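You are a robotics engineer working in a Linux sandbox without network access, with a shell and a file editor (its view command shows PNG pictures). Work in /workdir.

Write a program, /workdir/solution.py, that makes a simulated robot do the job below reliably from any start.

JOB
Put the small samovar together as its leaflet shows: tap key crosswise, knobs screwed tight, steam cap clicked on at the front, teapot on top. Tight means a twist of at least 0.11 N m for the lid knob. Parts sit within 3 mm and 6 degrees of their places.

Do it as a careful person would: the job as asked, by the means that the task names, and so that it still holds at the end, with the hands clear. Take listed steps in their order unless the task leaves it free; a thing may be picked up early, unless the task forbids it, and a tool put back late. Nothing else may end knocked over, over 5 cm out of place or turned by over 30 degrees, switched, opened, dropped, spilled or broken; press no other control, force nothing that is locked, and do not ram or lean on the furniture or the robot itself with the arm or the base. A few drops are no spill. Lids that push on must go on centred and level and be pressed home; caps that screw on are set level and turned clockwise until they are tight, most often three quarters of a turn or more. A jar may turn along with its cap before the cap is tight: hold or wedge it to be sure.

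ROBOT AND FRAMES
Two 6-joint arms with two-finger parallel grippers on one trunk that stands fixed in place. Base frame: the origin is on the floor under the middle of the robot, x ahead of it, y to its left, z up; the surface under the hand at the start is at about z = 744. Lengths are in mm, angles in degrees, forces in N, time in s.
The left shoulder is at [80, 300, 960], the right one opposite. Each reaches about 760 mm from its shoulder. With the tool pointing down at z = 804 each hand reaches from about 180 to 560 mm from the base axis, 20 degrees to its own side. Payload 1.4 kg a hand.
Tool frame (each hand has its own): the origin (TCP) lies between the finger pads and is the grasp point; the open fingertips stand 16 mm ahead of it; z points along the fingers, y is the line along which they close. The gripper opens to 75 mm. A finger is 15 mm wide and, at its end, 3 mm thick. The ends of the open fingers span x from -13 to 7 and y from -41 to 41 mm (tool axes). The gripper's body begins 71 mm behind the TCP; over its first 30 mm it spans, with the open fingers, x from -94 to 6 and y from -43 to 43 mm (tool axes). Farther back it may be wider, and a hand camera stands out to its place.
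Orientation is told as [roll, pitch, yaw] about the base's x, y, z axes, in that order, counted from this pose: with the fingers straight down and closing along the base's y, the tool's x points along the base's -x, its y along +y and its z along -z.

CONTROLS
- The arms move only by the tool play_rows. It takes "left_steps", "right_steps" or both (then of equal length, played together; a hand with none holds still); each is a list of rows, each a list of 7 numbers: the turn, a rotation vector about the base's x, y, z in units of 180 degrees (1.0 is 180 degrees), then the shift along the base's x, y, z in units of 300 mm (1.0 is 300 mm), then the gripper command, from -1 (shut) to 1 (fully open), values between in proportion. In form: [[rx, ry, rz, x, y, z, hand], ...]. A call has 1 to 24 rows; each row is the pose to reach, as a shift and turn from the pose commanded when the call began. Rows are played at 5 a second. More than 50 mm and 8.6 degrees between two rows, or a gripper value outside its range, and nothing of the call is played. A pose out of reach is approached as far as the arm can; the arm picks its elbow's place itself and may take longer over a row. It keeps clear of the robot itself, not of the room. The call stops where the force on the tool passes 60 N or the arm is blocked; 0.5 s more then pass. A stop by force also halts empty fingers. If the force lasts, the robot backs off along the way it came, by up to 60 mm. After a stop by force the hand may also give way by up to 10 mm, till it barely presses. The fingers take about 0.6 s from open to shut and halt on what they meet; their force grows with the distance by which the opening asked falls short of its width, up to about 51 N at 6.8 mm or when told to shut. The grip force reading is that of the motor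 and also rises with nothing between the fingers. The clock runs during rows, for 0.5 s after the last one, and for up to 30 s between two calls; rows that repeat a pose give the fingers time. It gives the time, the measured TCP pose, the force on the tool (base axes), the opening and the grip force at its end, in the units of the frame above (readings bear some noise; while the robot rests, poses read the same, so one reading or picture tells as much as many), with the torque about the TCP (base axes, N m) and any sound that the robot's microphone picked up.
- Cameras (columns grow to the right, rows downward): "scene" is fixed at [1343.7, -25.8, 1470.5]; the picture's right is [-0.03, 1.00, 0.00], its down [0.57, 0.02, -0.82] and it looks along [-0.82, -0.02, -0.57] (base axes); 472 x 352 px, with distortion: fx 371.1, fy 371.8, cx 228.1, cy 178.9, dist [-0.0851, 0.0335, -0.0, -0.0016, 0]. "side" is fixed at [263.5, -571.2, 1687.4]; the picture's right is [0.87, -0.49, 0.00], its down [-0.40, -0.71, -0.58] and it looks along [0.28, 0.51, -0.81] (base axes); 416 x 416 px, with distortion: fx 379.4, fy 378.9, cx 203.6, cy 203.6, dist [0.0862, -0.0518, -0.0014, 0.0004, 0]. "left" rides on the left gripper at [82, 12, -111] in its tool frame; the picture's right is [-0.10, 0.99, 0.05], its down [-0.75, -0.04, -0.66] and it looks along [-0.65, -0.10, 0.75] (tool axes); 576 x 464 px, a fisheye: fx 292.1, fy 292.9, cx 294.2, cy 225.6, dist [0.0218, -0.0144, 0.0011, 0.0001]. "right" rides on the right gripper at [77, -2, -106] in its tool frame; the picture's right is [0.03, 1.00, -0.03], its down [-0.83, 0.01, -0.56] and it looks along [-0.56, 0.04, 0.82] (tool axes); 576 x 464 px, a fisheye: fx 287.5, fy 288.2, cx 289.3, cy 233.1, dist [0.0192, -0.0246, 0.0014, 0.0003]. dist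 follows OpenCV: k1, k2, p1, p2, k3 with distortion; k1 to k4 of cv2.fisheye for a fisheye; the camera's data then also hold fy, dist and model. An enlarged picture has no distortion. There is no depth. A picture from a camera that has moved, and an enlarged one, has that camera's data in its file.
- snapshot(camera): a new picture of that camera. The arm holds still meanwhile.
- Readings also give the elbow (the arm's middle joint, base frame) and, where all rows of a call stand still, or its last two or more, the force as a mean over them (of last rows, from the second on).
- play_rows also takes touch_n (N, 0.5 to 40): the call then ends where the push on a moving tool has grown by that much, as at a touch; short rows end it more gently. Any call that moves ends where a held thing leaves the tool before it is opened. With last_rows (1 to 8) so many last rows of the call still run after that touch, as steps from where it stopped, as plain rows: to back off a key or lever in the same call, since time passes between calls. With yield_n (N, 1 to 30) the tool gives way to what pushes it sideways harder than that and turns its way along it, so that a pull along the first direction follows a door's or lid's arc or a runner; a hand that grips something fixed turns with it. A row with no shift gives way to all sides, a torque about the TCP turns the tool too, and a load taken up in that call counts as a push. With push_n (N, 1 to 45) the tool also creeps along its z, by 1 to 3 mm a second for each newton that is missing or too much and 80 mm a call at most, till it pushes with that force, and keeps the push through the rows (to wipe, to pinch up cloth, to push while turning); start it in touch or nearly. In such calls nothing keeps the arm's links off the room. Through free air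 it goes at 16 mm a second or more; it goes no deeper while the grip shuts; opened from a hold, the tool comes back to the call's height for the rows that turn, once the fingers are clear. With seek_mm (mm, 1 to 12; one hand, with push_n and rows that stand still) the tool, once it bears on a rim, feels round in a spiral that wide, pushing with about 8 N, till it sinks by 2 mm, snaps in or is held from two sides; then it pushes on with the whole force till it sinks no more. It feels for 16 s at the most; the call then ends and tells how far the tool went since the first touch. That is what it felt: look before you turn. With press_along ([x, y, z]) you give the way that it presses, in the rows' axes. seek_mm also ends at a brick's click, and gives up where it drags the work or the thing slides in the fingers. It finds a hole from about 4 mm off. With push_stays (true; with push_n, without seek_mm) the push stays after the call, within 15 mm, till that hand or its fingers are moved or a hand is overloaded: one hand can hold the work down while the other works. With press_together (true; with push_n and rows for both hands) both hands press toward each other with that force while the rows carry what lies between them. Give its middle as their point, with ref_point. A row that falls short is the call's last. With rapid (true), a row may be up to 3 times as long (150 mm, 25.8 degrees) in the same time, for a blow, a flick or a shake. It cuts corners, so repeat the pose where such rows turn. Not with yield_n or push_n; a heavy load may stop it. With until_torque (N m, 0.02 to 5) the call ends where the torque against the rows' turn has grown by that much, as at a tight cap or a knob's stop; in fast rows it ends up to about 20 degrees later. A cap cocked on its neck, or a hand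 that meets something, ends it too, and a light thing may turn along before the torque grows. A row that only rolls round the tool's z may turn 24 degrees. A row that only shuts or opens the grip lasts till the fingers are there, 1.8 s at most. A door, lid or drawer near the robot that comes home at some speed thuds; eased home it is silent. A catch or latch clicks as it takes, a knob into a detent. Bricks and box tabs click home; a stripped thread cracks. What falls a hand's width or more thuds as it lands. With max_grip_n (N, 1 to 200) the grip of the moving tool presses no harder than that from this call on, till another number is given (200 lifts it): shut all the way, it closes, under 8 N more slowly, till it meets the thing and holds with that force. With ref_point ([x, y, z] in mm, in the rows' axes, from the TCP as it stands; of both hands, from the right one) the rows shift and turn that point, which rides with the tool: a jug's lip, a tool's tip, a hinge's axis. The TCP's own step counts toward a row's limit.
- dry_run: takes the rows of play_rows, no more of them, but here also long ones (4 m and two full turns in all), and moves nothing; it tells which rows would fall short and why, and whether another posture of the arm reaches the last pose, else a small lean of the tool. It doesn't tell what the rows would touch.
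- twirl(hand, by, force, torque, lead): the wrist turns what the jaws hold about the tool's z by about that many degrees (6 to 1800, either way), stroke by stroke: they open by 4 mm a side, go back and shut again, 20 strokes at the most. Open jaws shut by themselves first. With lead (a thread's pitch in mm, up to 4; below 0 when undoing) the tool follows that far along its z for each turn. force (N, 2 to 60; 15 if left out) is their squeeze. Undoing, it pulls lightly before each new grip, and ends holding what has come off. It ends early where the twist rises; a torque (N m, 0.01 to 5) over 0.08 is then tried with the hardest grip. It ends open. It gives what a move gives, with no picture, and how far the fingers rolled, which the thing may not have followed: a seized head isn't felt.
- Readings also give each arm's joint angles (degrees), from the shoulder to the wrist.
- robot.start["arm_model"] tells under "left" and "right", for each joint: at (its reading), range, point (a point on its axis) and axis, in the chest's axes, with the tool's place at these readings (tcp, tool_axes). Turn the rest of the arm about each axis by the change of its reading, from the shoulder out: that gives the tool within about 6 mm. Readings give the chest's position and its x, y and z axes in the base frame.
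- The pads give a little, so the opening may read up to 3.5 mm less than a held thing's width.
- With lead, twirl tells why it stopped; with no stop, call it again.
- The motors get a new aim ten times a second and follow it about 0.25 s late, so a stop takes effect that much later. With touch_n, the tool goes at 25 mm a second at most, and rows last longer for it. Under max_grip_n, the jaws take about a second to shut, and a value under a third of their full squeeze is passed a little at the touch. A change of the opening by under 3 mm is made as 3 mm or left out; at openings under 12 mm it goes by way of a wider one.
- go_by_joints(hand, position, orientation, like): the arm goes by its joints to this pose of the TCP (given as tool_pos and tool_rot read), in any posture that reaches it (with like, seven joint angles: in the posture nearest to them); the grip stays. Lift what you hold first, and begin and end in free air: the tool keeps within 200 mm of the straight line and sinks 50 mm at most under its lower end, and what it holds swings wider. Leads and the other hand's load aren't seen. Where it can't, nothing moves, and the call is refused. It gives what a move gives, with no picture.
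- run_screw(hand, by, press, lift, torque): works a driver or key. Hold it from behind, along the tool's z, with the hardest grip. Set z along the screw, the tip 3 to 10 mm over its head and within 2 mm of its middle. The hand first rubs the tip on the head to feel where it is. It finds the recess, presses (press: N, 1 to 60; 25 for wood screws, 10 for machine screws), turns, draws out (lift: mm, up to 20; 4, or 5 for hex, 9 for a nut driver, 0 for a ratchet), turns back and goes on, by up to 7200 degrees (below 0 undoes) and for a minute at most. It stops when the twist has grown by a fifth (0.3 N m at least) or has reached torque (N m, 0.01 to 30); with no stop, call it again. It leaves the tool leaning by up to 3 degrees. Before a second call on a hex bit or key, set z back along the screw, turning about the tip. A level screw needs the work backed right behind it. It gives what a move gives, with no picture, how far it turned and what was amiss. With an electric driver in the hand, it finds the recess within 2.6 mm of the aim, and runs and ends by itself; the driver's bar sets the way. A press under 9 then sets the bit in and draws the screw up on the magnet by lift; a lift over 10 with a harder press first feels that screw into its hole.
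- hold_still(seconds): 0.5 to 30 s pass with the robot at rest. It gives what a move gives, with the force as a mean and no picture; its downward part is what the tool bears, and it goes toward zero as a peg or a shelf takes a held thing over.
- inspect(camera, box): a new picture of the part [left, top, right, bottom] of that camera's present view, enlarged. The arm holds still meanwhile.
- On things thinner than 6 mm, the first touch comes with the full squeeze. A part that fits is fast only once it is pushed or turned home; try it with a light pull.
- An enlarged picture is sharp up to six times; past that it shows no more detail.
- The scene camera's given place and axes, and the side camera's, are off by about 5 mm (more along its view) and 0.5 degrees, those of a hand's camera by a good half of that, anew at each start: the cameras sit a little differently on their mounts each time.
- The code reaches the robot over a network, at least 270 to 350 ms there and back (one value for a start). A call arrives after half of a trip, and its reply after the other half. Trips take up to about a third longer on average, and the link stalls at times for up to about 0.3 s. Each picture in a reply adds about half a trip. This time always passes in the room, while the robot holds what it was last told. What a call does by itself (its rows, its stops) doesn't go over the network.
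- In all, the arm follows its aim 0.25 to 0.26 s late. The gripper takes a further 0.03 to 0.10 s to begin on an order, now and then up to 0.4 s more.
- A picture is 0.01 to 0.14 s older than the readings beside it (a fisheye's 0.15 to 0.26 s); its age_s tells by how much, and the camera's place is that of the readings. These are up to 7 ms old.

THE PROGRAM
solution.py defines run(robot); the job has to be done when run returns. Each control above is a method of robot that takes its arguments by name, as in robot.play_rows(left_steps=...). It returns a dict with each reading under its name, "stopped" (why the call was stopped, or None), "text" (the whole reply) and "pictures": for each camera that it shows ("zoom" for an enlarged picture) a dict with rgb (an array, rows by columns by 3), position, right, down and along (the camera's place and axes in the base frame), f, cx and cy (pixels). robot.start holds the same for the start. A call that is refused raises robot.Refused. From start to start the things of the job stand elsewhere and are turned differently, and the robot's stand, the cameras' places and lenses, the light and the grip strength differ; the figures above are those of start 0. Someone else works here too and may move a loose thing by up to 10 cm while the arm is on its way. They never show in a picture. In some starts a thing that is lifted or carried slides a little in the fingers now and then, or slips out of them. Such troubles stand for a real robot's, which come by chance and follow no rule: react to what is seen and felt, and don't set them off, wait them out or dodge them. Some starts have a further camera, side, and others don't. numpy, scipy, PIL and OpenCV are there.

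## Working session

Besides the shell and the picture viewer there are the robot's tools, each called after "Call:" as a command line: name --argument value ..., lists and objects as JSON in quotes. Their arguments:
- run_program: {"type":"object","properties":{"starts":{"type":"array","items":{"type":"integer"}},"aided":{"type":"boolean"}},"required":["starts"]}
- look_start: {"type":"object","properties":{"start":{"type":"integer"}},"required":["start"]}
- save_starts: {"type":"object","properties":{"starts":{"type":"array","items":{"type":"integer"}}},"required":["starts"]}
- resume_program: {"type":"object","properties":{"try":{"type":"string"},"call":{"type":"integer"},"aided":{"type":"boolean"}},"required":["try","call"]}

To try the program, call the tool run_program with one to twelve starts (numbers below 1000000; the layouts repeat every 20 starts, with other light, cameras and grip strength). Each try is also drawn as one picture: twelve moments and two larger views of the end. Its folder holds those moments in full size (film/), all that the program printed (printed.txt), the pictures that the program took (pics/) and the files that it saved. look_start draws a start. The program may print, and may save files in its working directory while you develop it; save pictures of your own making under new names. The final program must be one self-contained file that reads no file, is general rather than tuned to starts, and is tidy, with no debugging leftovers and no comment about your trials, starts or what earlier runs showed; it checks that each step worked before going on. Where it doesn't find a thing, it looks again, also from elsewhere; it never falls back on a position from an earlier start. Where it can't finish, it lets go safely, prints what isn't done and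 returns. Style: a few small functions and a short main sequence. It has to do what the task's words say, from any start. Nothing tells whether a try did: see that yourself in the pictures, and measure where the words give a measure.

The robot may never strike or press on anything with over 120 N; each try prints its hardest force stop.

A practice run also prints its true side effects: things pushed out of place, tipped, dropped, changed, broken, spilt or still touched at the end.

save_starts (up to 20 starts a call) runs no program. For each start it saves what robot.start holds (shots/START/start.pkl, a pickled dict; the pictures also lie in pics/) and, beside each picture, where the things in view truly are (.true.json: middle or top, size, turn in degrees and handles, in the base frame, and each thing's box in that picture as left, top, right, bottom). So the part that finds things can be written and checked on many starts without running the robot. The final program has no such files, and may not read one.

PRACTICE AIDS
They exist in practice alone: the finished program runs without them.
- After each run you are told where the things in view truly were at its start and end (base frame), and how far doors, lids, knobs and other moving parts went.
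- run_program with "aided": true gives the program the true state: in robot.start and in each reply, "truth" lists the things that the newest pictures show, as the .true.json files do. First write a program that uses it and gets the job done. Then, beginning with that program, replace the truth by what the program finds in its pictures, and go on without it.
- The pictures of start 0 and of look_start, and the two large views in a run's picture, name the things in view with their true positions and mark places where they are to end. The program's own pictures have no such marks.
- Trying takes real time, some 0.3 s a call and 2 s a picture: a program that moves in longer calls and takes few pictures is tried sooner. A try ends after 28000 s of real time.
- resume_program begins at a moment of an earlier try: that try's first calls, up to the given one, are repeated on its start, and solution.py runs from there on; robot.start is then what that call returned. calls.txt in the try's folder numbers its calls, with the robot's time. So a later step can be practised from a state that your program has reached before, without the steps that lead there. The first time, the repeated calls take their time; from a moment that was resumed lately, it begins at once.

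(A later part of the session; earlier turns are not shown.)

```bash
cd /workdir && cat src/c_vision.py
```

```text
# ---------------------------------------------------------------- pictures

class Lens:
    """A camera's data: turns points in the camera's axes into pixels."""

    def __init__(self, data):
        u, _, v = np.linalg.svd(np.array([data["right"], data["down"], data["along"]], float).T)
        self.pose = pose(u @ v, data["position"])
        self.focal = np.array([data["f"], data.get("fy", data["f"])])
        self.middle = np.array([data["cx"], data["cy"]])
        self.size = np.array(data["rgb"].shape[1::-1])
        self.model, self.dist = data.get("model"), data.get("dist")

    def pixels(self, points):
        if self.model == "fisheye":
            r = norm(points[..., :2], axis=-1, keepdims=True) + 1e-9
            angle = np.arctan2(r, points[..., 2:])
            flat = points[..., :2] / r * angle * np.polyval([*self.dist[3::-1], 1], np.minimum(angle, 1.5) ** 2)
        else:
            flat = points[..., :2] / np.maximum(points[..., 2:], 1e-3)
            if self.model == "radial":
                r2 = np.minimum((flat ** 2).sum(-1, keepdims=True), 1)
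                flat = flat * (1 + self.dist[0] * r2 + self.dist[1] * r2 ** 2)
        return flat * self.focal + self.middle


class Picture(Lens):
    """An enlarged picture. Its pose is the camera's in the frame in which things are fitted."""

    def __init__(self, data):
        super().__init__(data)
        self.rgb = data["rgb"]
        self.blockers = []
        self._fields = {}

    def project(self, points):
        return self.pixels(apply(inv(self.pose), points))

    def rays(self, pixels):
        flat = (np.asarray(pixels, float) - self.middle) / self.focal
        return unit(np.concatenate([flat, np.ones_like(flat[..., :1])], -1)) @ self.pose[:3, :3].T

    def scale(self, point):
        """Pixels to the millimetre at a point."""
        return self.focal[0] / max(apply(inv(self.pose), point)[2], 1)

    @cached_property
    def tones(self):
        return 20 * np.sqrt(self.rgb.astype(np.float32) + 12)

    @cached_property
    def smooth(self):
        return cv2.GaussianBlur(self.tones, (0, 0), 0.9)

    def field(self, step):
        """How clear an edge is at each pixel and which way it runs, as a doubled angle, in a picture step times smaller."""
        if step not in self._fields:
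            small = cv2.GaussianBlur(self.tones, (0, 0), 0.5 + 0.6 * step)[::step, ::step]
            gx, gy = cv2.Sobel(small, -1, 1, 0) / 8, cv2.Sobel(small, -1, 0, 1) / 8
            xx, yy, xy = (cv2.GaussianBlur((a * b).sum(2), (0, 0), 0.6) for a, b in ((gx, gx), (gy, gy), (gx, gy)))
            around = cv2.dilate(xx + yy, np.ones((5, 5), np.uint8))
            self._fields[step] = np.dstack([xx - yy, 2 * xy]) / (0.6 * (xx + yy) + 0.4 * around + 12)[..., None]
        return self._fields[step]


def outline(picture, shape, T, count=300):
    """About count evenly spread points on the lines of a shape that show in a picture, and the lines' directions."""
    eye = apply(inv(T), picture.pose[:3, 3])
    e = shape.edges
    view = eye - (e[:, :3] + e[:, 3:6]) / 2
    faces = ((e[:, 6:9] * view).sum(1) > 0).astype(int) + ((e[:, 9:12] * view).sum(1) > 0)
    rows = np.flatnonzero(np.where(faces == 2, e[:, 13], (faces == 1) * e[:, 12]))
    ends = picture.project(apply(T, e[rows, :6].reshape(-1, 2, 3)))
    length = norm(np.diff(np.clip(ends, -20, picture.size + 20), axis=1)[:, 0], axis=1)
    length *= ((ends.max(1) > 0) & (ends.min(1) < picture.size)).all(1)
    total = np.cumsum(length)
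    if not len(total) or total[-1] < 10:
        return np.zeros((0, 3)), np.zeros((0, 3))
    marks = np.arange(0.5, total[-1], max(total[-1] / count / 1.5, 2.0))
    k = np.searchsorted(total, marks)
    a, b = e[rows[k], :3], e[rows[k], 3:6]
    points = b + (a - b) * ((total[k] - marks) / length[k])[:, None]
    pixels = picture.project(apply(T, points))
    keep = ((pixels > 3) & (pixels < picture.size - 4)).all(1)
    for other, place in [(shape, T), *picture.blockers]:
        if keep.any():
            keep[keep] = ~other.hides(apply(inv(place) @ T, points[keep]), apply(inv(place), picture.pose[:3, 3]))
    return points[keep], unit(b - a)[keep]


def normals(picture, T, points, ways):
    """Where outline points lie in a picture, and the outline's normals there."""
    pixels = picture.project(apply(T, points))
    along = unit(picture.project(apply(T, points + 0.1 * ways)) - pixels)
    return pixels, along[:, ::-1] * [1, -1]


def edges_across(picture, pixels, across, reach):
    """The offsets along each normal, and at each offset how clear an edge peaks there and just where."""
    offsets = np.arange(-reach - 2, reach + 3)
    grid = (pixels[:, None] + offsets[:, None] * across[:, None]).astype(np.float32)
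    along = (across[:, None, ::-1] * [1, -1]).astype(np.float32)
    strips = [cv2.remap(picture.smooth, grid + s * along, None, cv2.INTER_LINEAR, borderMode=cv2.BORDER_REPLICATE)
              for s in (-2, 0, 2)]
    strip = sum(strips) / 3
    slope = norm(strip[:, 2:] - strip[:, :-2], axis=2) / 2
    sideways = norm(strips[2] - strips[0], axis=2)[:, 2:-2] / 4
    before, peak, after = slope[:, :-2], slope[:, 1:-1], slope[:, 2:]
    clear = peak ** 2 / (peak ** 2 + 6 + 6 * sideways ** 2) * ((peak >= before) & (peak > after) & (peak > 1))
    return offsets[2:-2] + 0.5 * (after - before) / np.maximum(2 * peak - before - after, 1e-3) * (clear > 0), clear


def pull(picture, T, points, ways, width):
    """For each outline point: how far off its likeliest edge lies, how far to trust that, and how a step would move it."""
    pixels, across = normals(picture, T, points, ways)
    offsets, clear = edges_across(picture, pixels, across, int(2.5 * width) + 1)
    likely = clear / (1 + (offsets / width) ** 2) ** 2
    best = np.arange(len(points)), likely.argmax(1)
    world = apply(T, points)
    slope = np.stack([((picture.project(world + 0.01 * e) - pixels) * across).sum(1) / 0.01 for e in np.eye(3)], 1)
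    return offsets[best], likely[best], np.c_[slope, np.radians(np.cross(world - T[:3, 3], slope))]


class Fit:
    """A fitted pose, how well the outline matches (0 to 1), how many points it has and how closely they fix the pose."""

    def __init__(self, T, match=0.0, points=0, information=np.zeros((6, 6))):
        self.pose, self.match, self.points, self.information = T, match, points, information


def refine(pictures, shape, T, prior, spread, widths=(4, 2.5, 1.5, 1.0), count=300):
    """Moves a pose till the shape's outline lies on the pictures' edges; spread tells how far prior may be off."""
    stiffness = np.diag(1 / np.square(spread)) if np.ndim(spread) == 1 else np.linalg.inv(spread)
    for width in widths:
        lines = [(p, *outline(p, shape, T, count)) for p in pictures]
        lines = [line for line in lines if len(line[1]) > 5]
        if not lines:
            return Fit(T)
        for _ in range(4):
            off, trust, slope = map(np.concatenate, zip(*(pull(p, T, points, ways, width) for p, points, ways in lines)))
            weighted = slope.T * trust / (2.5 * width) ** 2
            information = weighted @ slope
            T = moved(T, np.linalg.solve(information + stiffness, weighted @ off + stiffness @ gap(T, prior)))
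    return Fit(T, trust.mean(), len(trust), information)


def slide(picture, shape, T, reach, grain):
    """Slides a shape's outline over a picture by up to reach mm, in steps of about grain mm.

    Gives the score of every shift, and a function that tells which pixel the shape's centre has after a shift.
    """
    centre = apply(T, shape.centre)
    step = int(np.clip(round(grain * picture.scale(centre)), 1, 8))
    r = int(np.clip(reach * picture.scale(centre), step, picture.size.max()) / step)
    points, ways = outline(picture, shape, T, 110)
    scores = np.zeros((2 * r + 1, 2 * r + 1), np.float32)
    if len(points) > 12:
        pixels, across = normals(picture, T, points, ways)
        field = picture.field(step)
        first, second = (np.pad(field[..., k], r + 1) for k in (0, 1))
        for (u, v), (x, y) in zip(np.round(pixels / step).astype(int) + 1, across.astype(np.float32)):
            window = slice(v, v + 2 * r + 1), slice(u, u + 2 * r + 1)
            scores += first[window] * (x * x - y * y) + second[window] * (2 * x * y)
        scores /= len(points) + 8
    return scores, picture.project(centre) + step * (np.moveaxis(np.indices(scores.shape)[::-1], 0, -1) - r)


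def peaks(scores, count):
    """The places of the highest local maxima."""
    rows, columns = np.nonzero((scores >= cv2.dilate(scores, np.ones((5, 5), np.uint8))) & (scores > 0))
    order = np.argsort(-scores[rows, columns])[:count]
    return list(zip(rows[order], columns[order]))


def best_turn(picture, shape, T, turns):
    """Turns a pose about its own axis, within a range, till the shape's marks lie on the picture's edges."""
    def score(turn):
        points, ways = outline(picture, shape.marks, T @ spin(turn), 70)
        return pull(picture, T @ spin(turn), points, ways, 2.5)[1].sum() / (len(points) + 10) if len(points) else 0

    step = np.degrees(4 / picture.scale(T[:3, 3]) / shape.radius)
    return T @ spin(max(np.arange(-turns, turns, np.clip(step, 0.8, 3)), key=score))


def candidates(picture, shape, guesses, reach, level):
    """Poses near the guessed ones at which the outline may lie, each with its guess, the likeliest first.

    With level, they keep the guesses' heights; else their distances from the camera.
    """
    found, eye = [], picture.pose[:3, 3]
    for T in guesses:
        scores, pixels = slide(picture, shape, T, reach, shape.radius / 40)
        line = apply(T, shape.centre) - eye
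        for place in peaks(scores, 3):
            ray = picture.rays(pixels[place])
            turn = swing(line, ray)
            change = shift(*(ray * line[2] / ray[2] - line)) if level else pose(turn, eye - turn @ eye)
            found.append((scores[place], change @ T, change @ T if level else T))
    found.sort(key=lambda f: -f[0])
    return [(start, guess) for score, start, guess in found if score > 0.5 * found[0][0]]


def locate(pictures, shape, starts, spread, turns=0, merit=lambda fit: fit.match * fit.points / (fit.points + 10)):
    """The best fit of a shape from some candidates; spread gives how far a guess may be off."""
    fits = [(refine(pictures[:1], shape.core if turns > 30 else shape, start, guess, spread(guess), (5, 3, 2), 160), guess)
            for start, guess in starts]
    if not fits:
        return Fit(np.eye(4))
    best, guess = max(fits, key=lambda f: merit(f[0]))
    T = best_turn(pictures[0], shape, best.pose, turns) if shape.marks and turns else best.pose
    guess = guess @ inv(best.pose) @ T
    return refine(pictures, shape, T, guess, spread(guess), (3, 2, 1.5, 1.0), 400)


def enlarge(robot, camera, lens, point, radius):
    """An enlarged picture of a ball, whose middle is given in the camera's axes."""
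    sideways = unit(np.cross([0, 1, 0], point))
    rim = lens.pixels(point + radius * np.array([sideways, -sideways, *np.outer([1, -1], unit(np.cross(point, sideways)))]))
    half = np.clip((rim.max(0) - rim.min(0)) / 2, lens.size.min() / 14, lens.size.min() * 0.4)
    middle = np.clip((rim.max(0) + rim.min(0)) / 2, half, lens.size - half)
    corners = np.round(np.r_[middle - half, middle + half]).astype(int).tolist()
    return Picture(robot.inspect(camera=camera, box=corners)["pictures"]["zoom"])
```

```bash
cd /workdir && cat src/d_arm.py src/e_world.py
```

```text
# ---------------------------------------------------------------- arms

DOWN = np.diag([-1.0, 1.0, -1.0])
LIMITS = np.array([[-148, -88, 24, -88, 2, -118], [173, 118, 175, 88, 178, 118]])
UPPER_ARM, FOREARM, WRIST, HAND_LENGTH, HAND_OFFSET = 264.0, 252.2, 74.0, 166.3, 44.0
WIDE_OPEN = 75.0


def aimed(bearing, lean, at=(0, 0, 0)):
    """A tool pose with level jaws, whose fingers point down and lean forward by lean toward a bearing."""
    return pose(rot(bearing * UP) @ rot([0, -lean, 0]) @ DOWN, at)


def posture(base, T):
    """For tool poses T of the arm at base: the degrees left to the nearest joint limit, the places of the elbow and
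    the wrist's two hinges, and the axes of the wrist's three joints."""
    x, z = T[..., :3, 0], T[..., :3, 2]
    hinge = T[..., :3, 3] - HAND_OFFSET * x - HAND_LENGTH * z - base
    out = unit(hinge * [1, 1, 0])
    across = np.cross(UP, out)
    pitch = np.arctan2(-z[..., 2], (z * out).sum(-1))
    ahead = out * np.cos(pitch)[..., None] - UP * np.sin(pitch)[..., None]
    wrist = hinge - WRIST * ahead
    r, h = (wrist * out).sum(-1) - 20, wrist[..., 2]
    bend = np.arccos(np.clip((r * r + h * h - UPPER_ARM ** 2 - FOREARM ** 2) / (2 * UPPER_ARM * FOREARM), -1, 1))
    lift = np.arctan2(h, r) + np.arctan2(FOREARM * np.sin(bend), UPPER_ARM + FOREARM * np.cos(bend))
    elbow = out * (20 + UPPER_ARM * np.cos(lift))[..., None] + UP * (UPPER_ARM * np.sin(lift))[..., None]
    pin = np.cross(across, ahead)
    roll = np.arctan2((np.cross(pin, x) * z).sum(-1), (pin * x).sum(-1))
    swivel = np.arctan2(out[..., 1], out[..., 0]) * -np.sign(base[1])
    sway = np.arcsin(np.clip((z * across).sum(-1), -1, 1))
    joints = np.degrees(np.stack([swivel, -lift, bend, pitch + lift - bend, sway, roll], -1)) + [0, 90, 13.8, -13.8, 90, 0]
    room = np.minimum(joints - LIMITS[0], LIMITS[1] - joints).min(-1)
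    return room, base + np.stack([elbow, wrist, hinge], -2), np.stack([across, pin, z], -1)


def glide(poses, base, length=8.0, angle=2.0):
    """Closely spaced poses through the given ones. The tool turns about the upright as the arm's joints allow."""
    path = [poses[0]]
    for A, B in zip(poses, poses[1:]):
        middle = heading(A[:3, 3] + B[:3, 3] - 2 * base)
        turn = wrap(heading(B[:, 1]) - 90 - middle) - wrap(heading(A[:, 1]) - 90 - middle)
        rest = rotvec(rot(-turn * UP) @ B[:3, :3] @ A[:3, :3].T)
        count = int(max(norm(B[:3, 3] - A[:3, 3]) / length, np.hypot(turn, norm(rest)) / angle)) + 1
        share = np.arange(1, count + 1)[:, None] / count
        stretch = np.tile(np.eye(4), (count, 1, 1))
        stretch[:, :3, :3] = rot(share * turn * UP) @ rot(share * rest) @ A[:3, :3]
        stretch[:, :3, 3] = A[:3, 3] + share * (B[:3, 3] - A[:3, 3])
        path += list(stretch)


class Arm:
    """One arm with its camera. Its pose is the motors' reading, put right by what its pictures have shown."""

    def __init__(self, robot, hand):
        self.robot, self.hand = robot, hand
        self.side = 1 if hand == "left" else -1
        self.base = np.array([60.0, 300.0 * self.side, 960.0])
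        self.offset, self.slack, self.doubt = np.zeros(3), np.zeros(3), np.diag([3.0, 2.0, 2.5]) ** 2
        self.held, self.hold, self.grip = None, None, WIDE_OPEN
        self.take_in(robot.start)
        self.lens = Lens(robot.snapshot(camera=hand)["pictures"][hand])
        self.mount = self.told_mount = inv(self.read) @ self.lens.pose

    def take_in(self, reply):
        turn = Rotation.from_euler("xyz", reply[f"{self.hand}_tool_rot"], degrees=True).as_matrix()
        self.read = pose(turn @ DOWN, reply[f"{self.hand}_tool_pos"])
        self.opening, self.reply = reply[f"{self.hand}_opening"], reply

    def error(self, T):
        return np.r_[self.offset, posture(self.base, T)[2] @ self.slack]

    @property
    def pose(self):
        return moved(self.read, self.error(self.read))

    def reading_for(self, T):
        return moved(T, -self.error(moved(T, -self.error(T))))

    def learn_level(self, up, spread):
        """Learns the wrist's joint errors from a direction that was seen and is known to be the upright."""
        axes = posture(self.base, self.read)[2][:2]
        self.doubt = self.doubt + 0.02 * np.eye(3)
        error, weight = rotvec(swing(up, UP))[:2], np.linalg.inv(axes @ self.doubt @ axes.T + spread)
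        if error @ weight @ error < 12:
            gain = self.doubt @ axes.T @ weight
            self.slack, self.doubt = self.slack + gain @ error, self.doubt - gain @ axes @ self.doubt

    def play(self, steps, **options):
        """Plays steps from the commanded pose. Tells why they were stopped, if they were."""
        rows = [[*(step[3:] / 180), *(step[:3] / 300), 2 * self.grip / WIDE_OPEN - 1] for step in steps]
        self.take_in(self.robot.play_rows(**{f"{self.hand}_steps": np.array(rows).tolist()}, **options))
        return self.reply["stopped"]

    def follow(self, path, pace=30.0, **options):
        """Moves along a path that begins at the tool, by up to pace mm a row, with a gentle start and end."""
        readings = [self.read] + [self.reading_for(T) for T in path[1:]]
        sizes = [gap(A, B) for A, B in zip(readings, readings[1:])]
        way = np.r_[0, np.cumsum([max(norm(s[:3]) / pace, norm(s[3:]) / 7.5, 1e-6) for s in sizes])]
        speeds = np.ones(int(way[-1]) + 1 + (way[-1] > 1))
        speeds[[0, -1]] = 0.5
        marks = np.interp(np.cumsum(speeds) / speeds.sum() * way[-1], way, np.arange(len(way)))
        rows = [moved(readings[k], sizes[k] * (m - k)) for m in marks for k in [min(int(m), len(sizes) - 1)]]
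        for first in range(0, len(rows), 24):
            stop = self.play([gap(rows[first - 1] if first else readings[0], T) for T in rows[first:first + 24]], **options)
            if stop:
                return stop
        return None

    def move(self, T, **options):
        return self.follow(glide([self.pose, T], self.base), **options)

    def settle(self, T, within=0.6):
        """Moves to a pose and makes up for what the soft joints fall short."""
        for _ in range(4):
            error = gap(self.pose, T)
            if norm(error[:3]) < within and norm(error[3:]) < 1.5 * within:
                break
            self.move(T)

    def set_grip(self, opening, **options):
        self.grip = float(np.clip(opening, 0, WIDE_OPEN))
        self.play([np.zeros(6)], **options)

    def look(self, point, radius):
        """An enlarged picture of a ball, which knows where the camera and the fingers are."""
        picture = enlarge(self.robot, self.hand, self.lens, apply(inv(self.pose @ self.mount), point), radius)
        self.read = picture.pose @ inv(self.told_mount)
        picture.pose = self.pose @ self.mount
        picture.blockers = [(fingers(round(self.opening)), self.pose)]
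        return picture


# ---------------------------------------------------------------- things and where they are

BOARD_TOP = 9.0
TINTS = {"brass": lambda r, g, b: b < 0.62 * r,
         "dark": lambda r, g, b: (g < 125) & (b > 0.55 * r) & (b < 1.35 * r + 8),
         "white": lambda r, g, b: (g > 70) & (b > 0.55 * r) & (b < 1.3 * r),
         "blue": lambda r, g, b: b > 1.25 * r}


class Thing:
    """A thing on the table.

    period: the turn after which it looks the same, 0 if it is round; tilts: the ways it may lie; home: where to look
    first; grips: (height on its axis, width, turns about the axis) at which it may be taken; parent and seat: its place
    in the finished samovar; depth: how far it sinks into that place.
    """

    def __init__(self, name, shape, tint, period=0, tilts=(0,), home=None, grips=(), parent=None, seat=None, depth=0.0):
        self.name, self.shape, self.tint, self.period, self.tilts, self.home = name, shape, tint, period, tilts, home
        self.grips, self.parent, self.seat, self.depth = grips, parent, seat, depth
        self.pose, self.seated = None, False

    @property
    def centre(self):
        return apply(self.pose, self.shape.centre)

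    @property
    def goal(self):
        return self.parent.pose @ self.seat

    def resting(self, tilt, turn, place):
        """Its pose when it lies on a surface with its middle over a place."""
        R = rot(turn * UP) @ rot([tilt, 0, 0])
        middle = R @ self.shape.core.centre
        return pose(R, place - np.r_[middle[:2], (self.shape.corners @ R[2]).min() * (tilt > 0)])


class Bench:
    """The robot, the table's height and all things on the table."""

    def __init__(self, robot):
        self.robot, self.level = robot, 744.0
        self.arms = [Arm(robot, hand) for hand in HANDS]
        self.fixed = {name: Lens(data) for name, data in robot.start["pictures"].items() if name not in HANDS}
        round_about = np.arange(0, 360, 10)
        self.body = Thing("samovar", BODY, "brass", 360)
        left, right = self.boards = [Thing("lid board", RING_BOARD, "blue", 360), Thing("teapot board", BOARD, "blue", 180)]
        self.key = Thing("tap key", KEY, "brass", 180, (0, 100), left, [(45, 6, (90, 270)), (43, 33, (0, 180))],
                         self.body, shift(0, -102.3, 65.3), 20)
        self.lid = Thing("lid", LID, "brass", 360, (0,), left, [(25.5, 49, round_about)], self.body, shift(z=145.5), 54)
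        self.knobs = [Thing(f"lid knob {k + 1}", KNOB, "dark", 0, (0, 90), left, [(24, 22.6, round_about)],
                            self.lid, shift(x, 0, 13), 10) for k, x in enumerate((-52, 52))]
        self.cap = Thing("steam cap", CAP, "brass", 0, (0, 90), right, [(11.5, 18.7, round_about)],
                         self.lid, shift(0, -48, 13), 8)
        self.crown = Thing("crown", CROWN, "brass", 0, (0,), right, [(36, 72, round_about)], self.lid, shift(z=31), 23)
        self.pot = Thing("teapot", POT, "white", 360, (0,), right, [(59, 46, round_about)], self.crown, shift(z=31), 7)
        self.pot_lid = Thing("teapot lid", POT_LID, "white", 0, (0, 127), right, [(26, 14.8, round_about)],
                             self.pot, shift(z=53), 7)
        self.parts = [self.key, self.lid, *self.knobs, self.cap, self.crown, self.pot, self.pot_lid]

    def standing(self, but=()):
        """The things whose places are known and that no hand holds."""
        return [t for t in (self.body, *self.boards, *self.parts)
                if t.pose is not None and t not in but and all(t is not arm.held for arm in self.arms)]

    def floor(self, point):
        """The height of the board or table under a point."""
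        on_board = any((abs(apply(inv(b.pose), [*point[:2], self.level])[:2]) < [105, 135]).all()
                       for b in self.boards if b.pose is not None)
        return self.level + BOARD_TOP * on_board

    def grounded(self, thing, T, eye):
        """A pose moved along the line of sight till the thing rests on what is under it."""
        line = apply(T, thing.shape.centre) - eye
        drop = self.floor(eye + line) - apply(T, thing.shape.corners)[:, 2].min()
        return shift(*(line * drop / line[2])) @ T if thing.grips else T

    def update(self, thing, T):
        """Notes a thing's new pose; the parts that sit on it go along."""
        for part in self.parts:
            if part.seated and part.parent is thing:
                self.update(part, T @ inv(thing.pose) @ part.pose)
        thing.pose = T

    def blocked(self, picture, thing):
        """The picture, told which other things may hide this one."""
        view = copy.copy(picture)
        view.blockers = picture.blockers + [(t.shape, t.pose) for t in self.standing([thing, *self.boards])]
        view.blockers += [(arm.held.shape, arm.pose @ arm.hold) for arm in self.arms if arm.held not in (None, thing)]
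        return view


def likeness(picture, thing, T):
    """From 0 to 1: how much of a thing would be in sight at this pose, and how far the picture has its colour there."""
    points = apply(T, thing.shape.core.skin)
    pixels = picture.project(points)
    seen = ((pixels > 0) & (pixels < picture.size - 1)).all(1)
    for shape, place in picture.blockers:
        seen[seen] = ~shape.hides(apply(inv(place), points[seen]), apply(inv(place), picture.pose[:3, 3]))
    u, v = np.round(pixels[seen]).astype(int).T
    return min(TINTS[thing.tint](*picture.rgb[v, u].T.astype(float)).sum() / len(points) / 0.7, 1.0)


def resting_spread(T, height=0.8):
    """How far the pose of a thing that rests on the table may be from one that was guessed."""
    return [30, 30, height, 1.5, 1.5, 30] if T[2, 2] > 0.99 else [30, 30, 2.5, 10, 10, 20]


def search(bench, picture, thing, middle, reach):
    """The best fit of a thing that rests, in any of its ways, within reach of a point of the table."""
    picture, shape = bench.blocked(picture, thing), thing.shape
    cell = max(0.14 * norm(picture.pose[:3, 3] - middle), shape.radius)
    count = int(np.ceil(2 * reach / cell))
    steps = (np.arange(count) - (count - 1) / 2) * 2 * reach / count
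    places = [middle + [x, y, 0] for x in steps for y in steps]
    places = [np.r_[p[:2], bench.level + BOARD_TOP * bool(thing.grips)] for p in places]
    best = Fit(np.eye(4))
    for tilt in thing.tilts:
        period = 360 if tilt else 0 if shape.marks else thing.period
        turns = np.arange(0, period or 1, 15 if thing.grips else 5)
        guesses = [thing.resting(tilt, turn, place) for place in places for turn in turns]
        starts = []
        for T, _ in candidates(picture, shape.core, guesses, 1.2 * reach / count, level=True)[:200]:
            if len(starts) < 8 and likeness(picture, thing, T) > 0.5:
                starts.append(2 * [bench.grounded(thing, T, picture.pose[:3, 3])])
        fit = locate([picture], shape, starts, lambda T: resting_spread(T, 12 if thing is bench.body else 0.8), 180,
                     lambda f: f.match * likeness(picture, thing, f.pose))
        fit.match *= likeness(picture, thing, fit.pose)
        best = max(best, fit, key=lambda f: f.match)
    return best
```

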